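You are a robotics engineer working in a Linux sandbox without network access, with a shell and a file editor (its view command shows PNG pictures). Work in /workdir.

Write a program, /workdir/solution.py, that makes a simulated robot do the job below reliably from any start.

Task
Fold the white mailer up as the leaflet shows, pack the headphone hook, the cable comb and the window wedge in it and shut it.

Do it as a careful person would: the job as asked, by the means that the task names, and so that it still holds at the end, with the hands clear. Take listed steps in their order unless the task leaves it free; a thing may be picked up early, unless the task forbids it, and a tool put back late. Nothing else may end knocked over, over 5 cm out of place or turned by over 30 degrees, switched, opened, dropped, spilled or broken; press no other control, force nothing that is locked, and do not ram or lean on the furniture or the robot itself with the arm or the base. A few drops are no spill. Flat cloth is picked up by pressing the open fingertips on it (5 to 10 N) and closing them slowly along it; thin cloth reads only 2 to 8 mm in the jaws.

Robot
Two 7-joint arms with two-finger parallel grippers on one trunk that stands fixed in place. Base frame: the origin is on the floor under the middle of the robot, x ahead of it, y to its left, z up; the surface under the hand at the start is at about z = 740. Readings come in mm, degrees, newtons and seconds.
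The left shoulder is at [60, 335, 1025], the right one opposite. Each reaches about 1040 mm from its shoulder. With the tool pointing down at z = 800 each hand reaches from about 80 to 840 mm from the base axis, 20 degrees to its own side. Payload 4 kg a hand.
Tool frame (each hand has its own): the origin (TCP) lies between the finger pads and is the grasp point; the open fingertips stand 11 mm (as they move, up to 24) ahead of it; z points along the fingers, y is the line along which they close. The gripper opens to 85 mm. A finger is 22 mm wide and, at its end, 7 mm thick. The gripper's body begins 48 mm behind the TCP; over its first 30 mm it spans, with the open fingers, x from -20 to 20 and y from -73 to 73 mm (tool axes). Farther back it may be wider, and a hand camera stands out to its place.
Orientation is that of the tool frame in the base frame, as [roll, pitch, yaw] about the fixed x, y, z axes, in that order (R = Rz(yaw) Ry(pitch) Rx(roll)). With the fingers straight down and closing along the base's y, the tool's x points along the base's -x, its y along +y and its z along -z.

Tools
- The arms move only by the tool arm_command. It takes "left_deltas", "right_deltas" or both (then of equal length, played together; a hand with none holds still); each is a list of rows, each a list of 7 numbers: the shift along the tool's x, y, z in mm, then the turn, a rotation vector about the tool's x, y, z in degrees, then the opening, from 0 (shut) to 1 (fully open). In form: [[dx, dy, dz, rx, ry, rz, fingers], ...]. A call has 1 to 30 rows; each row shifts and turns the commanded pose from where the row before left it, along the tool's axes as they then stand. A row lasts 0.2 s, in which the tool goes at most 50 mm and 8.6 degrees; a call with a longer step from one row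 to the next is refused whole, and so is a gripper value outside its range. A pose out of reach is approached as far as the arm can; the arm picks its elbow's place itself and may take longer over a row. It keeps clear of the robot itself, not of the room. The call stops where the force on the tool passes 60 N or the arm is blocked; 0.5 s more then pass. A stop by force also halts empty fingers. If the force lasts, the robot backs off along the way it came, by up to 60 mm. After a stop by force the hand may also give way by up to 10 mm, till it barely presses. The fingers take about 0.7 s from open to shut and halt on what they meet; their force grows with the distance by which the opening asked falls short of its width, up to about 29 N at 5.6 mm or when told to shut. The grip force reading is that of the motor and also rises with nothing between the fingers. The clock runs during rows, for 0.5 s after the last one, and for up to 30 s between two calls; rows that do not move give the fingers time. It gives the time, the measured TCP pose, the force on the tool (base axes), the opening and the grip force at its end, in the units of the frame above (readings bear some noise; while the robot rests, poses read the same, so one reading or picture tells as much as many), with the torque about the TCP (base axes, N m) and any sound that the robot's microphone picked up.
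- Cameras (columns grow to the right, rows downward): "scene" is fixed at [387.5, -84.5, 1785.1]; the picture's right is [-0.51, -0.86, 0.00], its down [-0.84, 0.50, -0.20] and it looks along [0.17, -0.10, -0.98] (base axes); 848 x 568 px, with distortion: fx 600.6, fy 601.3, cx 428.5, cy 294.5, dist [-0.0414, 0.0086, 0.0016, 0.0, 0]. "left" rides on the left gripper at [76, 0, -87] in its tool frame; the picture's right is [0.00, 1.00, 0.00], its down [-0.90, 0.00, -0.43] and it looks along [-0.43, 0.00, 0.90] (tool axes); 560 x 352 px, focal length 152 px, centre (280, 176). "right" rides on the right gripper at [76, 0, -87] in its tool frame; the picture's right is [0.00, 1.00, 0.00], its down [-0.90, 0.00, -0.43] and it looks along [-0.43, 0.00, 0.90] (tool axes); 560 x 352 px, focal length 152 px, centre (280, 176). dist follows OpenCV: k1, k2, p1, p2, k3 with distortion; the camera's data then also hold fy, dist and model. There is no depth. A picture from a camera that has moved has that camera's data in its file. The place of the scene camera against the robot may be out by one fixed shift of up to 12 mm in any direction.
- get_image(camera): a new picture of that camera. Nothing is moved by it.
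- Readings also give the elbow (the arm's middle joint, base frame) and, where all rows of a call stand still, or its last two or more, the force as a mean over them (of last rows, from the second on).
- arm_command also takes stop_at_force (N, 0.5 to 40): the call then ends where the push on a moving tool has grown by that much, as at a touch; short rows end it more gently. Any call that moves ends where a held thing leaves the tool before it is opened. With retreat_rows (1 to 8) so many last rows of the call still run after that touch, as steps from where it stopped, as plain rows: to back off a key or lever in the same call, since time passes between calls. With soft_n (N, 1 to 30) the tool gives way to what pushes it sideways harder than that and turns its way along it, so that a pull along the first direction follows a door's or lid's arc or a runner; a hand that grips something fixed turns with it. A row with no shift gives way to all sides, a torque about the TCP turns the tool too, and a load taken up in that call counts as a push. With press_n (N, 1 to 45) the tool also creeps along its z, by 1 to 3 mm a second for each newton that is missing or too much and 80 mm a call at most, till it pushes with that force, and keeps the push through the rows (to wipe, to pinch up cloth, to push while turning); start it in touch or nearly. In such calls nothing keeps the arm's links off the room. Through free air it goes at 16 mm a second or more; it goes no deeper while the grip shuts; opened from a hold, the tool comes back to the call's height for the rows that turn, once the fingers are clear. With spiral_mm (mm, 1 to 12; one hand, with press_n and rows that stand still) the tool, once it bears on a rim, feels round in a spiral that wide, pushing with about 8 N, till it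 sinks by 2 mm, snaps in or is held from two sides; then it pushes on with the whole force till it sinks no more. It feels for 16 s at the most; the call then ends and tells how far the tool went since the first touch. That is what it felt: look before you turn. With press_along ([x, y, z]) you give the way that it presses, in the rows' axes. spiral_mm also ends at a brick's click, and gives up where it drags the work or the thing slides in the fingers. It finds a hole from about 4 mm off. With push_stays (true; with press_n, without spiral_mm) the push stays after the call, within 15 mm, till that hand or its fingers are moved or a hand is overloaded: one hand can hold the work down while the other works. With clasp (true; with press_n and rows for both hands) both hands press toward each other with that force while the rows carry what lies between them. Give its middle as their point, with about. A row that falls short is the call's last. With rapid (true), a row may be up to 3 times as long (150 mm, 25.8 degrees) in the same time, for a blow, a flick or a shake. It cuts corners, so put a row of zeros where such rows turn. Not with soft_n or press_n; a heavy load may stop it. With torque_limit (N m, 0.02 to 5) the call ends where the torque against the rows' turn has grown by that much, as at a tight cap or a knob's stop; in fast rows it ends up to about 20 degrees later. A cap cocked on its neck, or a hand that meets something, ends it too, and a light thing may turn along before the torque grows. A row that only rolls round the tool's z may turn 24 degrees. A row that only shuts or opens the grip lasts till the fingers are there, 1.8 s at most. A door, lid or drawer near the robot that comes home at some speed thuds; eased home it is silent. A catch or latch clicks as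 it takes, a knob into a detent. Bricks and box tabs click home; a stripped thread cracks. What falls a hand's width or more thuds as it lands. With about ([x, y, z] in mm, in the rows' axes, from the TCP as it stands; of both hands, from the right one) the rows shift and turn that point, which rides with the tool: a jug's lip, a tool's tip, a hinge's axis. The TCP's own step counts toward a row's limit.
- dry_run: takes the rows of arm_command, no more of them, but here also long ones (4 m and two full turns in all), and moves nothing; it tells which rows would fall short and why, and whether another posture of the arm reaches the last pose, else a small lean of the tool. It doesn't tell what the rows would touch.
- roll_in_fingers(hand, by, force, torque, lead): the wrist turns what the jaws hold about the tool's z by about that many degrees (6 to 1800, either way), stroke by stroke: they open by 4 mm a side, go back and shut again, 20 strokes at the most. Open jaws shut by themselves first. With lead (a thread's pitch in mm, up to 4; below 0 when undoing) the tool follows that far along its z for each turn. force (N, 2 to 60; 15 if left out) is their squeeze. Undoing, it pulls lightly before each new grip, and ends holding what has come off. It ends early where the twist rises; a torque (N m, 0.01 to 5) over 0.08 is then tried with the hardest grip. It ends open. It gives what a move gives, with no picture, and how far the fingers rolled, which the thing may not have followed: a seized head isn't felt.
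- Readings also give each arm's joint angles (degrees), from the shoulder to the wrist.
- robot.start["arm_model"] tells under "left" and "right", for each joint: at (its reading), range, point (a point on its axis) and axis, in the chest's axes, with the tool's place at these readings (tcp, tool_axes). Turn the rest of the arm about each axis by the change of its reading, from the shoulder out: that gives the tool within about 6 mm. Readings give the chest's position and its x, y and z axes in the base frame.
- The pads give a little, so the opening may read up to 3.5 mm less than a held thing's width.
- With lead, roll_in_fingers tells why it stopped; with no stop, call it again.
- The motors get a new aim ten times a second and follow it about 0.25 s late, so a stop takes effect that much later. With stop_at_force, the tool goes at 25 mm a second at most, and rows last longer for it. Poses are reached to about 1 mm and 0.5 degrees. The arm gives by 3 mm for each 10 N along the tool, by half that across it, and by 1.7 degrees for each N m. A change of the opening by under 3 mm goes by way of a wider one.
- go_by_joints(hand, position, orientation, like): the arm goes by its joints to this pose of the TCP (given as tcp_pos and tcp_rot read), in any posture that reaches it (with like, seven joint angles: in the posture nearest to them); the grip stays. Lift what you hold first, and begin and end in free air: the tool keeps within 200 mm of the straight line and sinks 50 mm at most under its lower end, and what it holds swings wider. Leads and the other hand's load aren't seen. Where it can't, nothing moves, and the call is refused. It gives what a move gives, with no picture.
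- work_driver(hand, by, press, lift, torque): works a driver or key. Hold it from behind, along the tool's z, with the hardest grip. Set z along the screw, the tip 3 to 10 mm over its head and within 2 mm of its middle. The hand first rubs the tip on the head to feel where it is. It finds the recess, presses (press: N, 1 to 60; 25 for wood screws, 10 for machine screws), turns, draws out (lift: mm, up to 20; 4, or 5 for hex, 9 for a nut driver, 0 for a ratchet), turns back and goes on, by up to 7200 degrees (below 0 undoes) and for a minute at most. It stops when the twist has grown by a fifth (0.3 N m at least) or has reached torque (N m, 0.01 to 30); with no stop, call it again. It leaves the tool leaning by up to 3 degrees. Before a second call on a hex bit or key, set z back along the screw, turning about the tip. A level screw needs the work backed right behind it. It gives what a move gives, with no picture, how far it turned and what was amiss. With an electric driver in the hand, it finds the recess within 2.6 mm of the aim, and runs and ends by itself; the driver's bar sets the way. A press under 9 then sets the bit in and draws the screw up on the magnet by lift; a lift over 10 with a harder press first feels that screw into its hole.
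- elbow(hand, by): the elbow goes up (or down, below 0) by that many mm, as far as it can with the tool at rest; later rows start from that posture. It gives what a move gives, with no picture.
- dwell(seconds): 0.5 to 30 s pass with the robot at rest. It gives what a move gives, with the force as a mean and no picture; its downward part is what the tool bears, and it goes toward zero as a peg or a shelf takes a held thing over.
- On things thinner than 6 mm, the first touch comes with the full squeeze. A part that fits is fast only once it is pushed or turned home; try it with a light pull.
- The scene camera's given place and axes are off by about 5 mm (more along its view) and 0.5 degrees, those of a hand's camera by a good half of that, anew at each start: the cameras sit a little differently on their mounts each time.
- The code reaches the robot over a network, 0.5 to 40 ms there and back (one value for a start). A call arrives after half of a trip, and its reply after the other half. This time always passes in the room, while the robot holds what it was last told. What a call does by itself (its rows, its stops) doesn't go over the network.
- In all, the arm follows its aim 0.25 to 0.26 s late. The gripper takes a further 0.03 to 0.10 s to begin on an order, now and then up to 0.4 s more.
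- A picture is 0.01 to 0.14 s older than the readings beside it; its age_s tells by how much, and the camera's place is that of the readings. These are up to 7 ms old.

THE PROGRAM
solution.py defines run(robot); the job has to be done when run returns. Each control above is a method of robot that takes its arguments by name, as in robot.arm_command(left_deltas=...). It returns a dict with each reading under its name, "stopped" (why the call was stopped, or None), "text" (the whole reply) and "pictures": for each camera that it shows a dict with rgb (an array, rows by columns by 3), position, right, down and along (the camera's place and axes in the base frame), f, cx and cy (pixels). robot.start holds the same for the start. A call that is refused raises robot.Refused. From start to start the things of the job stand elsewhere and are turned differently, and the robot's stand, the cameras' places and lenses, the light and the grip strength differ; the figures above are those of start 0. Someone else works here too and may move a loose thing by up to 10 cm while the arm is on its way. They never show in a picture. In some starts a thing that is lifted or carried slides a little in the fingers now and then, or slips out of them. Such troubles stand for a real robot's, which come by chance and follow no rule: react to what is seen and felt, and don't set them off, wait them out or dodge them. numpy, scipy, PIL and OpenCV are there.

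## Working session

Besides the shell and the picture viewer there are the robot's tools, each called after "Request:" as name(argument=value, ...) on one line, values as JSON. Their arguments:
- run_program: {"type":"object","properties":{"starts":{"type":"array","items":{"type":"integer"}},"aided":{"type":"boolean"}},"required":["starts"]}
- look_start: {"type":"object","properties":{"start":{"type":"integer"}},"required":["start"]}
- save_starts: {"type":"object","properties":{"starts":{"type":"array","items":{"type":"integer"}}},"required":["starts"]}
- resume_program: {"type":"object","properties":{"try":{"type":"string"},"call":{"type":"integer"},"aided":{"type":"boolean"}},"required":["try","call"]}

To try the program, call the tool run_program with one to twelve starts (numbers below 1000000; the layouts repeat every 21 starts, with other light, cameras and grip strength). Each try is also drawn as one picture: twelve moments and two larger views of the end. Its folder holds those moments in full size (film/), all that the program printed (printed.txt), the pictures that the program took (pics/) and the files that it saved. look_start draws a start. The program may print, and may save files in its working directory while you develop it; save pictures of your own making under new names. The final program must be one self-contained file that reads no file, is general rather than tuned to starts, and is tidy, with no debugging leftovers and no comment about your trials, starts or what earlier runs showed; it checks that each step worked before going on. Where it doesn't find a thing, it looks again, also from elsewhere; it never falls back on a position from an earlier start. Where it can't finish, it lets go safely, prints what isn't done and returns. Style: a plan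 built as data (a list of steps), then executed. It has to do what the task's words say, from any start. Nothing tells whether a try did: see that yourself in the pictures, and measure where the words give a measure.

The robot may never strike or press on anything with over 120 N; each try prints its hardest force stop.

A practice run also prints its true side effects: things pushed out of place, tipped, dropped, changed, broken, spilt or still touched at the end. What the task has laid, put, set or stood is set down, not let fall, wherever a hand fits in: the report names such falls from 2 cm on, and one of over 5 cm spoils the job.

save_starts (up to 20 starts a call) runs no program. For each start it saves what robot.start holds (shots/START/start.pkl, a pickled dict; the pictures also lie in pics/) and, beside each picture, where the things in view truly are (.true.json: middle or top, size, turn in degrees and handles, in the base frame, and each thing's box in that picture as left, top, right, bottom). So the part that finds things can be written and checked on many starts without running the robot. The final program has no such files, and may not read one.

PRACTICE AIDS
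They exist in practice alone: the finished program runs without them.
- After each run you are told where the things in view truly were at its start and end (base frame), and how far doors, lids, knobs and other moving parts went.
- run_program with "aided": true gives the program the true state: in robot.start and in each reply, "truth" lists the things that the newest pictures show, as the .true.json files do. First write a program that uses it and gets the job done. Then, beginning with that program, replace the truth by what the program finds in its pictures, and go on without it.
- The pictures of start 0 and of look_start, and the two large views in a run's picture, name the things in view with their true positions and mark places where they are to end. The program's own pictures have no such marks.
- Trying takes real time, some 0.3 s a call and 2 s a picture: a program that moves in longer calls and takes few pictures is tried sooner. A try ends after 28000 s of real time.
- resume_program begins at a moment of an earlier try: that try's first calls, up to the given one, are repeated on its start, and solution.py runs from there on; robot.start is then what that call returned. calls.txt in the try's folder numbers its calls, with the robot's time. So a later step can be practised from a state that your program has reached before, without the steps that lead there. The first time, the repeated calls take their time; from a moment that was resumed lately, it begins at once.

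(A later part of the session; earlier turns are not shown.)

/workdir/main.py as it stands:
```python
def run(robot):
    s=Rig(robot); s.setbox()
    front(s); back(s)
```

```bash
cd /workdir; cat src/steps.py
```

```text
# ---------------------------------------------------------------- folding
def named(panel, side):
    return f"{panel} {'R' if side > 0 else 'L'}"


def drag(b, middle, heading, pivot, radius):
    """Both hands press lightly on the card and take it one stroke toward a place and a heading of its u axis."""
    turn = np.clip((heading - np.degrees(np.arctan2(b.axes[1, 0], b.axes[0, 0])) + 180) % 360 - 180, -56, 56)
    start, goal = b.origin + b.axes @ pivot, vec(*middle[:2], b.origin[2])
    spoke = b.axes @ U if radius > 120 else rot(Z, -turn / 2) @ -V

    def pose(side, share, height):
        R = down(vec(-cos(30), side * sin(30), 0), 0, -side * 15)
        tip = start + share * (goal - start) + rot(Z, share * turn) @ spoke * side * radius + Z * height
        return tip - R @ Z * tip_ahead(0), R, 0.0

    b.travel({side: pose(side, 0, 110) for side in b.hands})
    b.move({side: [pose(side, 0, 12)] for side in b.hands}, free=True)
    for side in b.hands:
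        b.move({side: [b.shifted(side, -Z * 14)]}, step=3, stop_at_force=3)
    depth = {side: b.tip(side)[2] - 2.5 for side in b.hands}
    b.move({side: [pose(side, share, depth[side]) for share in np.linspace(0, 1, 9)] for side in b.hands}, step=12)
    b.move({side: [pose(side, 1, 25), pose(side, 1, 110)] for side in b.hands}, free=True)
    b.origin, b.axes = goal - rot(Z, turn) @ b.axes @ pivot, rot(Z, turn) @ b.axes
    b.look('dragged')


def turn_blank(b):
    pivot = vec(0, 45, 0)
    middle = b.origin + b.axes @ pivot - vec(45, 0, 0)
    while b.axes[1, 0] > -cos(33):
        drag(b, middle, -90, pivot, 95)


def ready(b, side, gap=0.0):
    """A pose beside the mailer from which the hand's camera sees it."""
    return b.pose((side * 215, -75, 170), down(-side * U - V, side * 15, -10), gap)


def lift_front(b):
    s = b.pusher = -1 if (b.origin - b.axes @ V * 120)[1] < 0 else 1
    u, lifter, holder, at = s * 28, down(-V, 0, 1), down(V, -s * 22, 2), (-11, 0, 0)
    b.travel({-s: b.pose((-s * 40, 30, 110), holder), s: b.pose((s * 70, -115, 110), lifter)})
    b.move({-s: [b.pose((u, 18, 50), holder), b.pose((u, 18, 14), holder)],
            s: [b.pose((u, -116, 40), lifter), b.pose((u, -105, 11), lifter, at=at)]}, free=True)
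    b.hold_down(-s, 29, 7.5)
    b.touch_down(s)
    low = b.tip(s, at)[2] - 3.0
    b.move({s: [b.shifted(s, Z * 3), b.shifted(s, (0, -24, 3)), b.pose((u, -129, low), lifter, at=at)]}, step=12)
    b.push(s, [b.shifted(s, V * min(3 * row, 12)) for row in range(1, 10)], 17, V)
    edge = b.tip(s, at)[1]
    for start, end in ((0, 21), (21, 48)):
        b.push(s, [b.shifted(s, 63 * vec(0, cos(start) - cos(a), sin(a) - sin(start))) for a in span(start, end, 3)], 16, V)
        b.peek('lifting')
        if b.tip(s, at)[1] > edge + 63 * (1 - cos(end)) + 9:
            break
    b.move({s: [b.shifted(s, (0, -28, -2)), b.shifted(s, (0, -54, -8))]}, free=True)
    b.move({-s: [b.shifted(-s, (0, 5, 26)), b.pose((u, 40, 20), holder)]}, free=True)
    b.look('front lifted', {'front': 20})
    if b.angles['front'] < 12:
        raise GiveUp('the front wall did not come up')


def crease_front(b, over=144, hold=6):
    s = b.pusher
    u, wedge, holder, at = s * 28, down(-V, 0, -20), down(V, -s * 22, 2), (-11, 0, 0)

    def path(angles, slack=0):
        tips = [spot({'front': a}, 'front', u, -102.4) if a >= 70 else
                spot({'front': a}, 'front', u, -119.4) - 17 * vec(0, -sin(20), cos(20)) for a in angles]
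        return [b.pose(np.maximum(tip - V * slack, (-999, -999, 10.5)), wedge, at=at) for tip in tips]

    b.move({-s: [b.pose((u, 40, 14), holder)], s: path([15], 14)}, free=True)
    b.hold_down(-s)
    b.move({s: path(span(20, over, 9))})
    b.robot.dwell(seconds=hold)
    b.peek('front over')
    b.move({s: path(span(over, 90, 12)) + path([80], 14)})
    b.angles['front'] = 84
    b.move({-s: [b.shifted(-s, (0, 0, 25)), b.shifted(-s, (-s * 58, -10, 100))],
            s: [b.shifted(s, (0, -10, 25)), b.shifted(s, (s * 120, -10, 80))]}, free=True)
    b.look('front done')


def grip_front(b, side, lean, other):
    """The hand takes the front wall between its fingers and sets it upright."""
    axes, top = down(-side * U, side * lean), -56.4 - 45 * cos(b.angles['front'])
    b.travel({side: b.pose((side * 42, top, 100), axes, 45), -side: other})
    b.move({side: [b.pose((side * 42, top, 26), axes, 45)]}, free=True)
    b.move({side: [b.pose((side * 42, np.interp(gap, [12, 45], [-56.4, top]), 26), axes, gap) for gap in (32, 20, 8, 0, 0)]})
    b.angles['front'] = 90


def release_front(b, side):
    axes = b.axes.T @ b.arms.aim[b.hands[side]][1]
    b.move({side: [b.shifted(side, Z * 3, 14), b.shifted(side, Z * 8, 36), b.shifted(side, Z * 8 - axes @ Z * 70, 36)]}, free=True)


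def carried(b, side, turn, pivot, shift=(0, 0, 0)):
    """The hand's pose after a turn about a point and a shift, both in the mailer's frame."""
    p, R, gap = b.arms.aim[b.hands[side]]
    turn, pivot = b.axes @ turn @ b.axes.T, b.origin + b.axes @ vec(*pivot)
    return pivot + turn @ (p - pivot) + b.axes @ vec(*shift), turn @ R, gap


def slide(b, side, x):
    """The hand slides the mailer by its front wall till it stands square before the robot, at this distance."""
    turn = -90 - np.degrees(np.arctan2(b.axes[1, 0], b.axes[0, 0]))
    shift = b.axes.T @ (vec(x, np.clip(b.origin[1], -15, 15), b.origin[2]) - b.origin)
    if abs(turn) > 3 or np.linalg.norm(shift) > 8:
        b.move({side: [carried(b, side, rot(Z, f * turn), (0, 0, 0), f * shift) for f in np.linspace(0, 1, 8)]}, step=20)
        b.origin, b.axes = b.origin + b.axes @ shift, rot(Z, turn) @ b.axes
    b.look('slid')


def under_lid(b, s, angle, load=1.0):
    """The pose in which the shut fingers, coming from the side, bear on the lid's outer face."""
    axes = down(-s * U, s * np.interp(angle, [30, 90], [62, 52]), np.interp(angle, [20, 90, 140], [-5, 22, 12]))
    return b.pose(against({'back': angle, 'lid': 6 * load}, 'lid', s * 66, 163, axes), axes)


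def lift_back(b, up_to=84):
    s = b.pusher
    axes, holder = down(-s * U, s * 62, -5), down(s * U, -s * 20, -15)
    grip_front(b, -s, -10, ready(b, s))
    slide(b, -s, np.clip(545, b.origin[0] - 70, b.origin[0] - 10 - 40 * abs(b.axes[0, 0])))
    b.travel({s: b.pose((s * 200, 130, 110), axes)})
    level = b.shifted(-s)
    b.move({-s: [carried(b, -s, rot(-s * V, a), (-s * 160, 0, 0)) for a in (6, 12, 18)],
            s: [b.pose((s * 175, 160, 70), axes)]})
    b.peek('tilted')
    b.move({s: [b.pose((s * 140, 162, 52), axes), b.pose((s * 66, 165, 17), axes)]}, step=25)
    b.move({-s: [carried(b, -s, rot(s * V, 7), (-s * 160, 0, 0))]}, step=10)
    release_front(b, -s)
    b.peek('on finger')
    b.move({-s: [b.pose((-s * 30, 5, 110), holder), b.pose((-s * 30, 5, 40), holder)]})
    b.move({-s: [b.pose((-s * 30, 5, 10), holder)]}, step=8)
    b.hold_down(-s, 22)
    b.peek('held')
    b.move({s: [under_lid(b, s, a) for a in span(20, up_to, 8)]})
    b.peek('back up')
    b.move({s: [under_lid(b, s, a, np.interp(a, [44, up_to], [0, 1])) for a in span(up_to, 36, 12)]})
    b.angles['back'] = 44
    b.move({-s: [b.shifted(-s, (0, 0, 25)), b.shifted(-s, (-s * 30, -10, 100))]}, free=True)
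    b.look('back lifted')
    if b.angles['back'] < 28:
        raise GiveUp('the back wall did not come up')


def crease_back(b, over=158, hold=8):
    s = b.pusher
    holder = down(s * U, -s * 40, 0)
    b.move({-s: [b.pose((-s * 180, 0, 100), holder, WIDEST), b.pose((-s * 180, 0, 19), holder, WIDEST)]}, free=True)
    b.hold_down(-s)
    b.move({s: [under_lid(b, s, a, np.interp(a, [44, 84], [0, 1])) for a in span(40, over, 8)]})
    b.robot.dwell(seconds=hold)
    b.peek('back over')
    b.move({s: [under_lid(b, s, a, np.interp(a, [85, over], [0, 1])) for a in span(over, 70, 12)]})
    b.angles.update(back=84, lid=11)
    b.move({-s: [b.shifted(-s, (0, 0, 25)), b.shifted(-s, (0, -20, 130)), ready(b, -s)],
            s: [b.shifted(s, (s * 100, 20, 40)), b.shifted(s, (s * 140, -70, 70)), ready(b, s)]}, step=48, free=True)
    b.look('back done')


def hold_front(b, side):
    """The hand grips the front wall and presses the mailer on the table by it."""
    grip_front(b, side, 27, ready(b, -side))
    slide(b, side, max(b.origin[0], 535))
    b.level = b.shifted(side)
    b.move({side: [b.shifted(side, -Z * 5)]})


def let_go(b, side):
    release_front(b, side)
    b.travel({side: ready(b, side), -side: ready(b, -side)})


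def spread_walls(b, s):
    """The open hand presses on the floor; its knuckles keep the front and back walls, and so the wings, leaning outward."""
    axes = down(-s * U, s * 22)
    b.travel({s: b.pose((s * 45, -25, 115), axes, 80), -s: ready(b, -s)})
    b.move({s: [b.pose((s * 45, 4, 95), axes, 80), b.pose((s * 45, 4, 16), axes, 80)]}, step=25, free=True)
    b.hold_down(s, 16)
    b.angles.update(front=min(b.angles['front'], 75), back=66)
    b.look('spread')


def lift_off(b, s):
    b.move({s: [b.shifted(s, Z * 20), b.shifted(s, (s * 10, -4, 85)), b.shifted(s, (s * 20, -35, 115))]}, free=True)
    b.travel({s: ready(b, s), -s: ready(b, -s)})


def right_back_wall(b, s):
    """Push the back wall upright by the lid."""
    first = under_lid(b, s, 46, 0)
    outside = (first[0] + b.axes @ vec(s * 110, 0, 45), *first[1:])
    b.travel({s: outside})
    b.move({s: [first]}, free=True)
    b.move({s: [under_lid(b, s, a, 0.5) for a in span(60, 93, 8)]})
    b.move({s: [under_lid(b, s, 64, 0), outside, ready(b, s)]}, step=48, free=True)
    b.angles['back'] = 88
    b.look('back upright')


# For each ear, by its angle: the height of the push, the camera's turn toward the middle, the lean along u and v.
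EAR_SWEEPS = {'back ear': ([0, 40, 80, 160], [28, 24, 20, 20], [30] * 4, [57, 57, 52, 36], [18, 6, -18, -24]),
              'front ear': ([0, 60, 110, 150], [24, 22, 22, 22], [17, 6, 0, 0], [32, 32, 32, 28], [-28, -20, -10, 0])}


def ear_pose(b, side, ear, angle, shift=(0, 0, 0)):
    height, turn, lean_u, lean_v = (np.interp(angle, EAR_SWEEPS[ear][0], row) for row in EAR_SWEEPS[ear][1:])
    axes = down(-V * cos(turn) - side * U * sin(turn), side * lean_u, lean_v)
    name, v = named(ear, side), (56.4 + height) * (1 if ear == 'back ear' else -1)
    tip = against({**b.angles, name: angle}, name, side * (90 + np.interp(angle, [0, 60], [42, 38])), v, axes)
    return b.pose(tip + vec(*shift), axes)


def fold_ears(b, side, over=160):
    for ear, back in (('back ear', 1), ('front ear', -1)):
        name = named(ear, side)
        first = min(0, b.angles.get(name, 0))
        path = [ear_pose(b, side, ear, first, (side * 75, back * 10, 60)),
                ear_pose(b, side, ear, first, (side * 30, back * 16, 5)),
                ear_pose(b, side, ear, first, (0, back * 14, 0))]
        b.move({side: path}, free=True)
        b.move({side: [ear_pose(b, side, ear, a) for a in span(first, over, 12)]})
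        b.robot.dwell(seconds=2)
        b.peek(ear + ' over')
        b.move({side: [ear_pose(b, side, ear, a) for a in span(over, 80, 20)]})
        b.angles[name] = 90
        b.move({side: [ear_pose(b, side, ear, 80, (side * 45, 0, 35))]}, free=True)
    b.move({side: [b.shifted(side, (side * 20, 0, 70))]}, free=True)
    b.look('ears done')


def side_angles(side, outer, bend=0.0):
    top = np.interp(bend, [0, 30, 90, 140, 180], [0, 15, 63, 50, 65])
    return {named('outer', side): outer, named('top', side): top, named('inner', side): bend - top}


def pincer(b, s, inner_tip, lean, gap):
    """The open hand astride a side wall, given by the inner finger's tip."""
    axes = down(-V, s * lean, -6)
    return b.pose(inner_tip + s * gap / 2 * vec(cos(lean), 0, -s * sin(lean)), axes, gap)


def astride(b, s, bend):
    """One finger bears on the inner wall, the other keeps the outer wall upright."""
    lean = np.interp(bend, [52, 90, 135, 172], [25, 22, 14, 0])
    tip = spot(side_angles(s, 90, bend), named('inner', s), s * 209, 2, -np.interp(bend, [52, 100], [3, 0]))
    return pincer(b, s, tip, lean, max(0, np.interp(bend, [52, 100], [116, 96]) - s * tip[0]) / cos(lean))


def under_side(b, s, outer, bend):
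    """The shut fingers bear on the inner wall's outer face."""
    turn, lean, back = (np.interp(bend, [16, 52], ends) for ends in ([90, 0], [55, 25], [0, -6]))
    axes = down(-V * cos(turn) - s * U * sin(turn), s * lean, back)
    return b.pose(against(side_angles(s, outer, bend), named('inner', s), s * 206, 0, axes), axes)


def raise_side(b, s):
    axes = down(-s * U, s * 55, 0)
    b.travel({s: b.pose((s * 280, -5, 100), axes)})
    b.move({-s: [b.level]})
    b.move({-s: [carried(b, -s, rot(-s * V, a), (-s * 105, 0, 0)) for a in (4, 8, 11)],
            s: [b.pose((s * 258, -5, 55), axes)]}, step=20)
    b.move({s: [b.pose((s * 204, -5, 22), axes)]}, step=20)
    b.move({-s: [(b.level[0] - Z * 5, *b.level[1:])], s: [under_side(b, s, 16, 8)]}, step=8)
    b.move({s: [under_side(b, s, a, 14) for a in span(20, 90, 8)]})


def leave_side(b, s):
    b.robot.dwell(seconds=3)
    b.move({s: [under_side(b, s, 70, 5), under_side(b, s, 40, 0)]})
    b.angles.update(side_angles(s, 48))
    b.move({s: [b.shifted(s, (s * 45, 0, 10)), b.shifted(s, (s * 55, -50, 70)), ready(b, s)]}, free=True)
    b.look('side done')


def bend_inner(b, s):
    b.move({s: [under_side(b, s, 90, a) for a in span(16, 52, 4)]})
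    b.peek('bent')
    b.move({s: [astride(b, s, 52)] * 2}, step=8)
    b.peek('opened')
    b.move({s: [astride(b, s, a) for a in span(59, 140, 7)]})


def leave_inner(b, s):
    b.robot.dwell(seconds=3)
    b.peek('half down')
    b.move({s: [astride(b, s, 115), pincer(b, s, vec(s * 48, 0, 75), 20, 80), pincer(b, s, vec(s * 85, 0, 125), 25, 80)]}, step=12)
    b.angles.update(side_angles(s, 50, 100))
    b.move({s: [b.shifted(s, (s * 50, -20, 30)), ready(b, s)]}, free=True)
    b.look('inner bent')


def roll_side(b, s):
    def pushing(outer):
        lean, gap = np.interp(outer, [45, 90], [55, 20]), np.interp(outer, [45, 90], [80, 56])
        tip = spot(side_angles(s, outer), named('outer', s), s * 135, 0, -1)
        return pincer(b, s, tip - s * gap * vec(cos(lean), 0, -s * sin(lean)), lean, gap)

    first = pushing(45)
    b.travel({s: (first[0] + b.axes @ vec(s * 60, 0, 40), *first[1:])})
    b.move({s: [(first[0] + b.axes @ vec(s * 30, 0, 0), *first[1:])]}, free=True)
    b.move({s: [pushing(a) for a in span(45, 90, 8)]}, step=15)
    b.peek('pushed up')
    b.move({s: [astride(b, s, a) for a in span(105, 150, 7)]})
    b.peek('half down')
    b.move({s: [astride(b, s, a) for a in span(155, 180, 5)]})
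    b.peek('down')
    b.move({s: [b.shifted(s, gap=0)] * 2})
    b.peek('squeezed')
    b.move({s: [b.shifted(s, gap=35)] * 2})
    b.angles.update(side_angles(s, 90, 180))
    b.move({s: [b.shifted(s, Z * 90), ready(b, s)]}, free=True)
    b.look('rolled')
```

```bash
cd /workdir; cat src/dev.py; echo ------; cat src/main.py; echo ------; cat src/m2.py
```

```text
# ---------------------------------------------------------------- development hooks
import time, pickle, json, traceback
np.set_printoptions(precision=1, suppress=True, linewidth=200)
TRUE = {'front wall': 'front', 'back wall': 'back', 'lid': 'lid', 'tuck flap': 'tuck'}
for _s in ('left', 'right'):
    for _a, _b in (('front ear', 'front ear'), ('back ear', 'back ear'), ('outer wall', 'outer'), ('wall top', 'top'), ('inner wall', 'inner'), ('lid wing', 'wing')):
        TRUE[f'{_s} {_a}'] = f'{_b} {_s[0].upper()}'
def short(n): return ''.join(w[0] for w in n.split()) if ' ' in n else n[0].upper()
def log(*a): open('log.txt', 'a').write(' '.join(map(str, a)) + '\n')
class Spy:
    def __init__(s, robot):
        s.r = robot; s.start = robot.start; s.n = 0; s.th = {}; s.fresh = set(); s.b = None; s.Refused = robot.Refused; s.see(robot.start); s.t0 = time.time()
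    def see(s, r):
        t = r.get('truth')
        if t is None: return
        if isinstance(t, dict): t = t.get('things', t)
        for x in t: s.th[x['name']] = x; s.fresh.add(x['name'])
    def __getattr__(s, name):
        def call(**kw):
            r = getattr(s.r, name)(**kw)
            if name == 'dry_run': return r
            s.n += 1; s.see(r)
            if name != 'get_image' and s.b is not None and s.b.hands:
                import sys
                f = sys._getframe(1)
                while f.f_code.co_name in ('move', 'push', 'travel', '<dictcomp>', 'hold_down', 'touch_down') and f.f_back: f = f.f_back
                b = s.b; old = b.arms.reply; b.arms.reply = r
                o = f"{s.n} {f.f_code.co_name[:12]} t={r['time_s']:.0f}"
                for side, h in b.hands.items():
                    if h + '_deltas' in kw or name != 'arm_command':
                        o += f" |{'+' if side > 0 else '-'} {b.tip(side)} e{b.axes.T @ (b.arms.measured(h)[0] - b.arms.aim[h][0])} F{b.force(side)} g{b.arms.gap(h):.0f}"
                b.arms.reply = old
                extra = [l for l in r['text'].split('\n') if not l.startswith(('left_', 'right_', 'time_s', 'chest', 'left joints', 'right joints'))]
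                log(' '.join(o.split()), *[e[:18] if e.startswith('stopped in row') and 'as much' in e else e for e in extra])
            return r
        return call
def true_look(b, label='', expect={}, cams=('left', 'right'), place=True):
    b.angles.update(expect); s = b.robot; s.fresh = set(); pics = {}
    for c in cams: pics[c] = s.get_image(camera=c)['pictures'][c]
    m = s.th['white mailer']
    for k, v in TRUE.items():
        if 'white mailer ' + k in s.fresh: b.angles[v] = s.th['white mailer ' + k]['now']
    log(s.n, 'LOOK', label, ' '.join(f"{short(v)}={b.angles[v]:.0f}" for k, v in TRUE.items() if 'white mailer ' + k in s.fresh and abs(b.angles[v]) > 1.5), '|', m['centre'], m['yaw'], m['tilt'], '' if 'white mailer' in s.fresh else 'STALE', '?' + ','.join(short(v) for k, v in TRUE.items() if 'white mailer ' + k not in s.fresh and abs(b.angles.get(v, 0)) > 5), f'({time.time() - s.t0:.0f}s)')
    pickle.dump(dict(pics=pics, label=label, truth={k: s.th[k] for k in s.fresh}, angles=dict(b.angles), reply={k: v for k, v in b.arms.reply.items() if k.startswith(('left_', 'right_'))}), open(f'look{s.n:03d}.pkl', 'wb'))
    if place: true_place(b)
def true_place(b):
    m = b.robot.th['white mailer']; b.origin = vec(*m['centre'][:2], 739.8); b.axes = rot(Z, m['yaw'])
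def true_bench(robot, n=0):
    spy = Spy(robot); spy.n = n; b = Bench(spy); spy.b = b
    if 'white mailer' not in spy.th:
        for c in ('left', 'right', 'scene'): spy.get_image(camera=c)
    true_place(b)
    return b
Bench.look = true_look
def peek(b, label):
    old = dict(b.angles); true_look(b, label, place=False); b.angles = old
Bench.peek = peek
------


def run(robot):
    b = true_bench(robot)
    try:
        for h in HANDS: b.arms.untwist(h)
        turn_blank(b)
        lift_front(b)
        crease_front(b)
        lift_back(b)
        crease_back(b)
        spread_walls(b, -1)
        fold_ears(b, 1)
        lift_off(b, -1)
        spread_walls(b, 1)
        fold_ears(b, -1)
        lift_off(b, 1)
        hold_front(b, 1)
        raise_side(b, -1)
        leave_side(b, -1)
        let_go(b, 1)
        hold_front(b, -1)
        raise_side(b, 1)
        bend_inner(b, 1)
        leave_inner(b, 1)
        right_back_wall(b, 1)
        roll_side(b, 1)
        b.look('end', {}, ('left', 'right', 'scene'))
    except Exception:
        log(traceback.format_exc()[-400:])
------


def run(robot):
    b = true_bench(robot, 198)
    try:
        b.arms.take_over('right', True); b.arms.take_over('left', True)
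        s = 1
        ax = down(-V, 0, -33)
        b.move({s: [b.pose((90.3, 41, 20), ax, 12), b.pose((90.3, 41, 12), ax, 12)]}, step=5); b.peek('leaned')
        b.move({s: [b.shifted(s, gap=6)]}); b.peek('squeezed')
        for n in (15, 22, 28, 34, 40, 45):
            b.push(s, [b.shifted(s)] * 6, n, -Z, push_stays=True); heard = 'click' in b.arms.reply['text']; b.peek(f'{n}')
            if heard: break
        b.move({s: [b.shifted(s, gap=30)] * 2}); b.peek('open')
    except Exception:
        log(traceback.format_exc()[-400:])
```

View /workdir/start0/pics/000_scene.png

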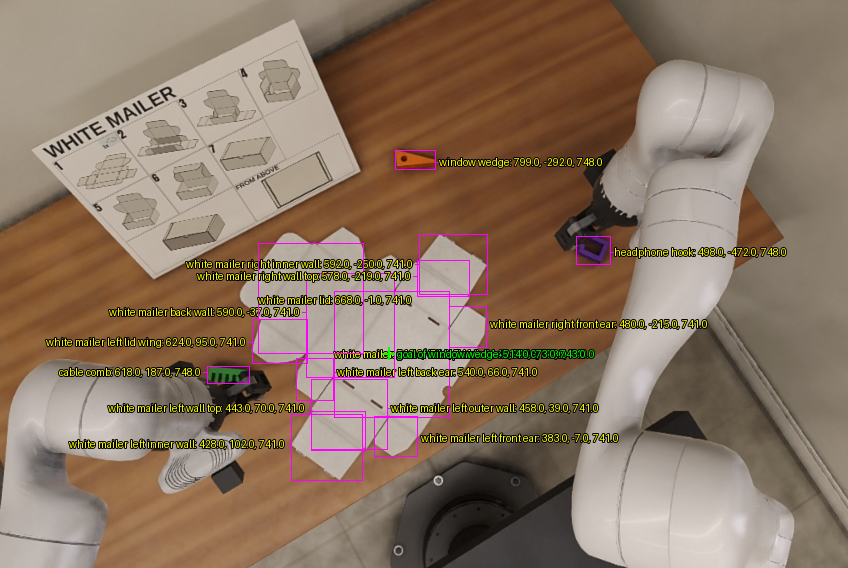

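```bash
cd /workdir; ls runs | tail -8; ls runs/038_start14; cat runs/038_start14/log.txt | cut -c1-220; cat src/fake.py; cat src/coll.py; cat src/t1.py; cat tmp/show.py
```

```text
031_start14
032_start14
033_start14
034_start14
035_start14
036_start14
037_start14
038_start14
calls.txt
film
film.png
log.txt
look201.pkl
look204.pkl
look207.pkl
look210.pkl
look213.pkl
look216.pkl
look219.pkl
pics
printed.txt
solution.py
199 run t=261 |+ [89. 41.1 15. ] e[-1.3 -0. 3. ] F[ 0.2 -1.3 4.5] g13
201 LOOK leaned F=89 B=86 feL=91 beL=91 oL=47 feR=90 beR=90 oR=90 tR=56 iR=121 | [572.0, -15.0, 741.0] -89.0 0  ? (12s)
202 run t=262 |+ [90.3 41.1 14.6] e[-0.2 -0. 2.6] F[ 0.4 -3.2 6.5] g9
204 LOOK squeezed F=89 B=86 feL=91 beL=91 oL=47 feR=90 beR=90 oR=90 tR=59 iR=121 | [572.0, -15.0, 741.0] -89.0 0  ? (18s)
205 run t=264 |+ [90.3 41.2 14.5] e[-0.2 0.1 2.4] F[ 0.7 -5.9 14.7] g9
207 LOOK 15 F=89 B=86 feL=91 beL=91 oL=47 feR=90 beR=90 oR=90 tR=60 iR=119 | [572.0, -15.0, 741.0] -89.0 0  ? (30s)
208 run t=266 |+ [90.2 41.4 14.3] e[ 0.4 -0.9 4.7] F[ 1.8 -6.6 21.4] g9
210 LOOK 22 F=89 B=86 feL=91 beL=91 oL=47 feR=90 beR=90 oR=90 tR=61 iR=118 | [572.0, -15.0, 741.0] -89.0 0  ? (39s)
211 run t=267 |+ [90.1 41.7 13.3] e[ 1. -0.1 6.5] F[ 2.3 -8.1 26.8] g9
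213 LOOK 28 F=89 B=86 feL=91 beL=91 oL=47 feR=90 beR=90 oR=90 tR=70 iR=110 | [572.0, -15.0, 741.0] -89.0 0  ? (49s)
214 run t=269 |+ [90. 41.8 12.1] e[ 1.3 -0.3 8.2] F[ 4.1 -10.2 33.3] g10 heard: click, click
216 LOOK 34 F=89 B=86 feL=91 beL=91 oL=47 feR=90 beR=90 oR=90 tR=81 iR=99 | [572.0, -15.0, 741.0] -89.0 0  ? (58s)
217 run t=270 |+ [88.1 41.1 11.1] e[ 0.9 -0.7 10.2] F[ 3.6 -8.4 31.1] g30
219 LOOK open F=89 B=86 feL=91 beL=91 oL=47 feR=90 beR=90 oR=90 tR=92 iR=88 | [572.0, -15.0, 741.0] -89.0 0  ? (67s)
"""offline stand-in: runs solution.py's motions on the arm model; reports reach, joint margins, hand/arm clearance"""
import sys,json,pickle,importlib.util,os
from kin import *
import coll
from scipy.spatial import cKDTree
spec=importlib.util.spec_from_file_location('sol',os.environ.get('SOL','/workdir/solution.py')); sol=importlib.util.module_from_spec(spec); spec.loader.exec_module(sol)
def segd(a,b,c,d):
    P=np.linspace(a,b,12); Q=np.linspace(c,d,12); return np.linalg.norm(P[:,None]-Q[None],axis=-1).min()
class Fake:
    Refused=Exception
    def __init__(s,i,hands=False):
        s.start=pickle.load(open(f'/workdir/shots/{i}/start.pkl','rb')); s.k={h:Kin(s.start,h) for h in sol.HANDS}; th={}
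        for c in ['scene','left','right']:
            for t in json.load(open(f'/workdir/shots/{i}/pics/000_{c}.true.json'))['things']: th[t['name']]=t
        s.start['truth']=list(th.values()); s.c={h:list(s.k[h].fk(s.k[h].q)[:2])+[85.] for h in s.k}; s.t=0; s.rep={}; s.hands=hands
        s.start.update(s.reply())
    def reply(s,stopped=None):
        r=dict(stopped=stopped,text=stopped or '',time_s=s.t)
        for h,(p,R,g) in s.c.items():
            r.update({h+'_tcp_pos':list(p),h+'_tcp_rot':list(Rot.from_matrix(R).as_euler('xyz',degrees=True)),h+'_gripper_width':g,h+'_contact_force':[0,0,0],h+'_joint angles':list(s.k[h].q),h+'_grasp_force':0,h+'_torque':[0,0,0]})
        return r
    def note(s,key,val,info=''):
        f=sys._getframe(1)
        while f.f_back and f.f_back.f_code.co_name!='run': f=f.f_back
        d=s.rep.setdefault(f.f_code.co_name,{})
        if key not in d or val<d[key][0]: d[key]=(val,f'{info}@{f.f_lineno}')
    def arm_command(s,**kw):
        rows={h:kw[h+'_deltas'] for h in s.k if kw.get(h+'_deltas')}; n=len(next(iter(rows.values()))); stop=None
        if 'stop_at_force' in kw: n=max(1,int(n*.55)); stop='stopped in row: as much'
        for i in range(n):
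            for h in rows:
                r=rows[h][i]; p,R,g=s.c[h]; p=p+R@r[:3]; R=R@Rot.from_rotvec(r[3:6],degrees=True).as_matrix(); s.c[h]=[p,R,r[6]*85]
                e=s.k[h].go(p,R); m=s.k[h].margin()
                s.note('short',-(e[0]+e[1]*3),h[0]); s.note('joint',m.min(),f'{h[0]}{m.argmin()+1}')
            if i%3==0 or i==n-1:
                PL,PR=[s.k[h].fk(s.k[h].q)[2] for h in ('left','right')]
                s.note('arms',min(segd(PL[a],PL[a+2],PR[b],PR[b+2]) for a in (1,3) for b in (1,3))-100)
                s.note('low',min(PL[3,2],PL[5,2],PR[3,2],PR[5,2])-740-50)
                if 0:
                    C=[coll.hand(p+R[:,2]*tip_ahead(g),R,g)[0][::3] for p,R,g in s.c.values()]
                    s.note('hands',cKDTree(C[0]).query(C[1],distance_upper_bound=60)[0].min())
        s.t+=n*.2+.5
        return s.reply(stop)
    def dwell(s,seconds): s.t+=seconds; return s.reply()
    def go_by_joints(s,hand,position,orientation,like):
        k=s.k[hand]; k.q=np.array(like,float); R=Rot.from_euler('xyz',orientation,degrees=True).as_matrix(); k.go(np.array(position),R,60); s.c[hand][:2]=np.array(position),R; return s.reply()
def look(b,label='',expect={},*a,**k): b.angles.update(expect)
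sol.Bench.look=look; sol.Bench.peek=lambda *a:None
_move=sol.Bench.move
def move(b,paths,**o):
    f=b.robot.r
    if f.hands:
        fr=sys._getframe(1)
        while fr.f_code.co_name in('travel','push','hold_down'): fr=fr.f_back
        rows=b.arms.cut_into_rows({b.hands[k]:v for k,v in paths.items()},15); best=(99,''); pl=sol.placements(b.angles); hb=(99,''); n=len(next(iter(rows.values())))
        for i in range(n):
            C={}
            for h in sol.HANDS:
                p,R,g=rows[h][i] if h in rows else b.arms.aim[h]
                P,L=coll.hand(b.axes.T@(p+R[:,2]*tip_ahead(g)-b.origin),b.axes.T@R,g); C[h]=P,L=P[::2],L[::2]
                if h in rows and o.get('free') and i>=min(2,n-1):
                    for nm in sol.PANELS:
                        d=coll.panel_dist(P[P[:,2]<250],nm,pl) if (P[:,2]<250).any() else np.array([99]); j=d.argmin()
                        if d[j]<best[0]: best=(d[j],f'{h[0]}:{L[P[:,2]<250][j]}/{nm} {i}/{n}')
            d,j=cKDTree(C['left'][0]).query(C['right'][0],distance_upper_bound=40); k=d.argmin()
            if d[k]<hb[0]: hb=(d[k],f"{C['left'][1][j[k]]}-{C['right'][1][k]} {i}/{n}")
        if best[0]<5 or hb[0]<18: print(f'   {fr.f_code.co_name}@{fr.f_lineno}',f'card {best[0]:.0f} {best[1]}' if best[0]<5 else '',f'HANDS {hb[0]:.0f} {hb[1]}' if hb[0]<18 else '')
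    return _move(b,paths,**o)
sol.Bench.move=move
def log(*a):
    if 'Traceback' in str(a) or 'Error' in str(a): print(*a)
sol.log=log
def one(i):
    f=Fake(i,hands=i==9 and 'C' in os.environ); sol.run(f); o=f'{i} t={f.t:.0f} '
    lim=dict(short=-1,joint=6,arms=20,hands=25,low=40)
    for fn,d in f.rep.items():
        x=[f'{k}={v:.0f}({w})' for k,(v,w) in d.items() if v<lim[k]]
        if x: o+=f' [{fn}: '+' '.join(x)+']'
    return o
if __name__=='__main__':
    from multiprocessing import Pool
    for o in Pool(2).imap(one,[int(a) for a in sys.argv[1:]] or range(21)): print(o,flush=True)
"""offline clearance model (development only)"""
from geo import *
from scipy.spatial import cKDTree
def boxpts(x,y,d,st=4):
    g=[np.linspace(a,b,max(2,int(abs(b-a)/st)+1)) for a,b in (x,y,d)]
    P=np.stack(np.meshgrid(*g,indexing='ij'),-1)
    m=np.zeros(P.shape[:3],bool); m[[0,-1]]=1; m[:,[0,-1]]=1; m[:,:,[0,-1]]=1
    return P[m]
_c={}
def cloud(gap):
    """points in tool axes about the middle of the fingertips; returns (pts,label)"""
    gap=round(gap)
    if gap in _c: return _c[gap]
    h=gap/2; k=tip_ahead(0)-tip_ahead(gap); parts=[]
    kn=62+11*min(1,gap/60)
    for s in (1,-1):
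        parts.append(('pad',boxpts((-11,11),(s*h,s*(h+6.5)),(0,19),3)))
        for d in np.arange(20,96-k,3):
            y=np.interp(d,[20,47,56,85-k*1.5,95-k],[h+14,h+31,max(h+32,38.5),kn,kn-8]); x=11 if d<40 else 19.5
            parts.append(('link',boxpts((-x,x),(s*(h if d<45 else max(0,h-(d-45)*1.2)),s*y),(d,d+.01))))
    parts.append(('palm',boxpts((-19.5,19.5),(-20,20),(72-k,88-k))))
    a=np.radians(np.arange(0,360,8))
    for d in np.arange(88,330,6):
        r=39 if d<160 else 46
        parts.append(('base',np.stack([r*np.cos(a),(r+3*(d<120))*np.sin(a),a*0+d-k],1)))
    parts.append(('cam',boxpts((61,100),(-22,22),(100-k,135-k))))
    parts.append(('cam',boxpts((30,75),(-46,46),(170-k,215-k),6)))
    P=np.concatenate([p for _,p in parts])*[1,1,-1]; L=np.concatenate([[n]*len(p) for n,p in parts])
    _c[gap]=(P,L); return _c[gap]
def hand(tip,R,gap=0):
    P,L=cloud(gap); return P@R.T+tip,L
def panel_dist(P,name,pl):
    R,t=pl[name]; Q=(P-t)@R; o=PANELS[name][3]; a=o; b=np.roll(o,-1,0); q=Q[:,None,:2]
    e=b-a; f=np.clip(((q-a)*e).sum(-1)/np.maximum((e*e).sum(-1),1e-9),0,1); d=np.linalg.norm(q-a-f[...,None]*e,axis=-1).min(1)
    cr=((a[:,1]>q[...,1])!=(b[:,1]>q[...,1]))&(q[...,0]<a[:,0]+(q[...,1]-a[:,1])*e[:,0]/np.where(e[:,1]==0,1,e[:,1]))
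    d[cr.sum(1)%2==1]=0
    return np.hypot(d,np.maximum(0,np.abs(Q[:,2]-1.5)-1.5))
def clear(ang,tip,R,gap=0,other=None,lim=12,skip=()):
    P,L=hand(tip,R,gap); pl=placements(ang); out=[]
    for n in PANELS:
        d=panel_dist(P,n,pl)
        for part in ('pad','link','palm','base','cam'):
            if (n,part) in skip or n in skip: continue
            m=d[L==part].min()
            if m<lim: out.append(f'{n}/{part}:{m:.0f}')
    i=np.argmin(np.where(L=='pad',99,P[:,2]))
    if P[i,2]<lim: out.append(f'table/{L[i]}:{P[i,2]:.0f}')
    if other is not None:
        Q,M=hand(*other); d,j=cKDTree(Q).query(P); i=d.argmin(); out.append(f'HAND {L[i]}-{M[j[i]]}:{d[i]:.0f}')
    return ' '.join(out)
from coll import *
import itertools,sys
HR=down(U,-22); hold=hand(vec(-45,4,11),HR,80)[0]; T=cKDTree(hold)
P0,L0=cloud(0); P0,L0=P0[::4],L0[::4]; keep=P0[:,2]>-260; P0,L0=P0[keep],L0[keep]
def score(a,psi,lu,lv,h=24,L=11,B=66):
    R=down(-V*cos(psi)-U*sin(psi),lu,lv); worst=(99,'')
    base={'front':76,'back':B,'lid':L,'back ear R':a}
    tip=against(base,'back ear R',90+np.interp(a,[0,60],[43,40]),56.4+h,R); P=P0@R.T+tip; nonpad=L0!='pad'
    for bb in (62,70):
      pl=placements({**base,'back':bb,'wing R':4})
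      for n in ('wing R','lid'):
        d=panel_dist(P,n,pl); worst=min(worst,(d.min(),n+'/'+L0[d.argmin()]))
    pl=placements(base)
    for n in ('front','front ear R'):
        d=panel_dist(P,n,pl); worst=min(worst,(d.min()+2,n+'/'+L0[d.argmin()]))
    d=panel_dist(P[nonpad],'back ear R',pl); worst=min(worst,(d.min()*2+4,'ear'))
    worst=min(worst,(P[nonpad,2].min(),'table'),((P[:,2].min()-3)*5,'floor'),(T.query(P,distance_upper_bound=50)[0].min()-8,'holder'))
    return worst
def one(a):
    r=sorted(((score(a,*c,h=np.interp(a,[0,50],[32,22])),c) for c in itertools.product((-10,15,45,70,90),(25,35,45,55,62),(-28,-16,-4,8,20))),reverse=True)
    return f'{a} '+' | '.join(f'{c} {s[0]:.0f} {s[1]}' for s,c in r[:8])
if __name__=='__main__':
  for B in (60,64,68,72): print(B,clear({'front':B+8,'back':B,'lid':11},vec(-45,4,11),HR,80,lim=6))
  from multiprocessing import Pool
  for o in Pool(2).imap(one,(-11,20,50,80,110,135,160)): print(o)
import sys,pickle,cv2,numpy as np
# show.py run n1 n2 ... -> tmp/o.png
rows=[]
for n in sys.argv[2:]:
    d=pickle.load(open(f'/workdir/runs/{sys.argv[1]}/look{int(n):03d}.pkl','rb'))
    im=np.hstack([cv2.resize(d['pics'][c]['rgb'],(560,352)) for c in d['pics']])[...,::-1].copy()
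    cv2.putText(im,f"{n} {d['label']}",(5,20),0,.6,(0,255,255),2); rows.append(im)
w=max(r.shape[1] for r in rows)
cv2.imwrite('/workdir/tmp/o.png',np.vstack([np.pad(r,((0,0),(0,w-r.shape[1]),(0,0))) for r in rows]))
```

```bash
cd /workdir; python3 tmp/show.py 038_start14 201 219; cat runs/033_start14/log.txt | cut -c1-170 | grep -E "LOOK" ; cat runs/034_start14/log.txt | cut -c1-200
```

```text
5 LOOK spread F=65 B=71 L=11 beL=-11 wL=4 | [566.0, -29.0, 741.0] -94.0 0  ?beR (9s)
10 LOOK back ear over F=65 B=68 beL=-11 beR=157 | [566.0, -29.0, 741.0] -94.0 0  ?L (25s)
17 LOOK front ear over F=66 B=68 L=11 beL=-11 feR=162 beR=88 | [566.0, -30.0, 741.0] -94.0 0  ? (46s)
22 LOOK ears done F=66 B=68 L=11 beL=-11 wL=4 feR=91 beR=88 | [566.0, -30.0, 741.0] -94.0 0  ? (55s)
30 LOOK spread F=66 B=64 L=11 beL=-11 feR=91 beR=88 | [567.0, -30.0, 741.0] -94.0 0  ? (71s)
35 LOOK back ear over F=66 B=63 L=11 beL=161 wL=4 feR=91 beR=88 | [567.0, -30.0, 741.0] -94.0 0  ? (90s)
42 LOOK front ear over F=70 B=64 L=11 feL=162 beL=91 feR=91 beR=88 | [567.0, -30.0, 741.0] -94.0 0  ? (111s)
47 LOOK ears done F=70 B=64 L=11 feL=91 beL=91 feR=91 beR=88 | [567.0, -30.0, 741.0] -94.0 0  ? (120s)
56 LOOK slid F=90 B=69 L=10 feL=91 beL=91 feR=91 beR=88 | [568.0, -17.0, 742.0] -90.0 0  ? (145s)
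62 LOOK raised F=90 B=70 feL=91 feR=91 beR=88 oR=8 tR=2 | [567.0, -19.0, 762.0] -90.0 11  ?L,beL (161s)
68 LOOK side up F=90 feL=91 beL=91 oL=90 tL=14 iL=13 wL=4 feR=91 beR=88 | [568.0, -17.0, 741.0] -90.0 0  ?B,L (184s)
72 LOOK side done F=90 B=70 L=10 feL=91 feR=91 beR=88 | [568.0, -17.0, 741.0] -90.0 0  ?beL,oL (202s)
79 LOOK slid F=90 B=71 L=10 feL=91 beL=91 oL=47 wL=4 feR=91 beR=88 | [568.0, -15.0, 742.0] -90.0 0  ? (223s)
85 LOOK raised F=88 B=72 feL=91 beL=91 oL=47 feR=91 | [566.0, -14.0, 760.0] -90.0 11  ?L,beR (246s)
91 LOOK side up F=90 feL=91 beL=91 oL=47 feR=91 beR=91 oR=90 tR=14 iR=12 | [567.0, -14.0, 741.0] -90.0 0  ?B,L (280s)
95 LOOK side done F=90 B=73 L=10 feL=91 beL=91 oL=47 wL=4 feR=91 | [568.0, -14.0, 742.0] -90.0 0  ?beR,oR (296s)
101 LOOK back upright F=90 B=89 L=12 feL=91 beL=91 oL=47 wL=4 feR=91 | [567.0, -14.0, 741.0] -90.0 0  ?beR,oR (333s)
106 LOOK flat on top F=89 L=12 feL=91 beL=91 oL=47 feR=111 beR=96 oR=91 tR=-2 iR=-14 | [569.0, -13.0, 741.0] -90.0 0  ?B (359s)
140 grip_front t=201 |+ [214.9 -74.4 171.4] e[0. 0.7 1.4] F[ 0.5 -0.1 0.7] g0 |- [-41.8 -59.8 97.3] e[ 0.3 0.6 -2.7] F[0.3 0.3 0.4] g45
141 grip_front t=202 |- [-40.5 -60. 26.4] e[1.4 0.3 0.3] F[-0.3 -0.7 0.3] g45
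142 grip_front t=203 |- [-41.7 -56.6 27.4] e[ 0.2 -0.3 1.5] F[-0.9 0.1 0.5] g3
144 LOOK slid F=90 B=72 L=10 feL=91 beL=91 oL=47 wL=4 feR=91 beR=88 | [569.0, -15.0, 742.0] -90.0 0  ? (11s)
145 hold_front t=204 |- [-40.7 -56.7 27.4] e[ 0.2 -0.5 6.5] F[ 0.6 -0.9 9.4] g3
146 raise_side t=206 |+ [280.4 -5.9 100.7] e[ 0.4 -1. 0.8] F[-0. -0.4 -0.6] g0
147 raise_side t=207 |- [-41.8 -58.8 27.7] e[-0.9 -2.5 1.7] F[-0.3 -0.1 0.1] g3
148 raise_side t=209 |+ [257.1 -4.3 56. ] e[-0.9 0.7 1. ] F[-0.2 0.3 0.2] g0 |- [-48. -57.4 39.5] e[-0.9 -1.1 1.9] F[ 0.6 -0.2 0.2] g3
149 raise_side t=211 |+ [203.4 -6. 21.5] e[-0.6 -1. -0.5] F[ 0.5 -0.5 -0.6] g0
150 raise_side t=212 |+ [206.8 0.9 23.6] e[ 0.8 0.9 -0.3] F[1. 0.2 0.1] g0 |- [-41.2 -56.8 27.3] e[-0.3 -0.5 6.4] F[-1.2 -2.1 8.6] g3
151 raise_side t=214 |+ [ 87.7 1.1 114.4] e[0.4 1.1 0.2] F[ 1.4 -0. -0.6] g0
152 bend_inner t=219 |+ [58.8 0.8 99.4] e[1.1 0.7 0.1] F[2. 0.3 1.6] g0
154 LOOK bent F=90 feL=91 beL=91 oL=47 feR=91 beR=93 oR=90 tR=36 iR=13 | [569.0, -15.0, 741.0] -90.0 0  ?B,L (57s)
155 bend_inner t=220 |+ [87.8 2.3 88.9] e[1.7 0.2 0.8] F[ 0.1 -0.3 0.3] g66
157 LOOK opened F=90 feL=91 beL=91 oL=47 feR=91 beR=93 oR=90 tR=36 iR=11 | [569.0, -15.0, 741.0] -90.0 0  ?B,L (64s)
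158 bend_inner t=224 |+ [75.9 2.6 33.6] e[-0.6 0.5 2.9] F[-2.3 -0.6 4.1] g40
159 leave_inner t=227 |+ [77.2 2.9 32.8] e[0.6 0.8 2.1] F[-0.8 0.3 3. ] g40 |- [-41.1 -56.5 27. ] e[-0.2 -0.3 6.1] F[-0.6 -1.3 6.6] g3
161 LOOK half down F=90 feL=91 beL=91 oL=47 feR=91 beR=89 oR=88 tR=45 iR=93 | [569.0, -15.0, 741.0] -90.0 0  ?B,L (83s)
162 leave_inner t=229 |+ [122.7 2.4 109.3] e[1.5 2.3 1.3] F[-0.3 0.4 0. ] g80
163 leave_inner t=232 |+ [215.8 -75. 171.2] e[ 0.8 -0. 1.2] F[-0.1 -0.6 0. ] g0
165 LOOK inner bent F=90 B=74 L=10 feL=91 beL=91 oL=47 wL=4 feR=91 beR=86 | [569.0, -15.0, 741.0] -90.0 0  ?oR,tR,iR (97s)
166 right_back_w t=234 |+ [177.8 152. 105. ] e[1.8 1.4 1.4] F[-0.4 1. -0.5] g0
167 right_back_w t=235 |+ [ 67.5 152. 60.9] e[1.6 1.4 2.2] F[ 0.2 -0.6 -0.4] g0
168 right_back_w t=237 |+ [ 67.3 59.6 108.4] e[ 1.3 0.7 -0.4] F[0.4 1.9 0. ] g0
169 right_back_w t=241 |+ [214.8 -75.4 168.3] e[-0.3 -0.4 -1.7] F[ 0.2 0.6 -0.3] g0
171 LOOK back upright F=90 B=86 L=12 feL=91 beL=91 oL=47 wL=4 feR=91 beR=86 | [569.0, -15.0, 741.0] -90.0 0  ?oR,tR,iR (126s)
172 roll_side t=243 |+ [161. 0.3 102.2] e[-0.7 0.3 0. ] F[-0.5 -0.1 -0.4] g80
173 roll_side t=244 |+ [132.8 0.3 61.4] e[ 1. 0.3 -0.8] F[ 0.1 -0. 0.4] g80
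174 roll_side t=247 |+ [70.4 1.4 52. ] e[ 1.1 1.4 -0.4] F[-0.1 0.1 -0.6] g54
176 LOOK pushed up F=90 feL=91 beL=91 oL=47 feR=91 beR=89 oR=88 tR=40 iR=64 | [569.0, -15.0, 741.0] -90.0 0  ?B,L (148s)
177 roll_side t=250 |+ [80.5 1.7 26.3] e[ 0.9 -0.4 -1. ] F[-0.6 0.6 2.6] g34
179 LOOK half down F=90 feL=91 beL=91 oL=47 feR=89 beR=89 oR=87 tR=55 iR=95 | [569.0, -15.0, 741.0] -90.0 0  ?B,L (160s)
180 roll_side t=251 |+ [90.5 1.7 20.8] e[-0.2 -0.2 -0.7] F[-3. 0.3 -0.5] g11
182 LOOK down F=90 feL=91 beL=91 oL=47 feR=90 beR=90 oR=90 tR=58 iR=120 | [569.0, -16.0, 742.0] -90.0 0  ?B,L (168s)
183 roll_side t=252 |+ [90.9 1.7 20.7] e[ 0.2 -0.2 -0.8] F[-1.9 0.1 0.3] g9
185 LOOK squeezed F=90 feL=91 beL=91 oL=47 feR=90 beR=90 oR=90 tR=59 iR=120 | [569.0, -16.0, 742.0] -90.0 0  ?B,L (174s)
186 roll_side t=254 |+ [91.4 2.6 22.2] e[ 0.7 0.9 -0.6] F[-1.5 -0.3 0. ] g35
187 roll_side t=256 |+ [215.1 -75.8 167.6] e[ 0.1 -0.8 -2.4] F[-0.1 -0.6 0.5] g0
189 LOOK rolled F=90 B=85 L=11 feL=91 beL=91 oL=47 wL=4 feR=89 beR=88 | [570.0, -16.0, 741.0] -90.0 0  ?oR,tR,iR (189s)
192 LOOK end F=90 B=85 L=11 feL=91 beL=91 oL=47 wL=4 feR=89 beR=88 | [570.0, -16.0, 741.0] -90.0 0  ?oR,tR,iR (192s)
```

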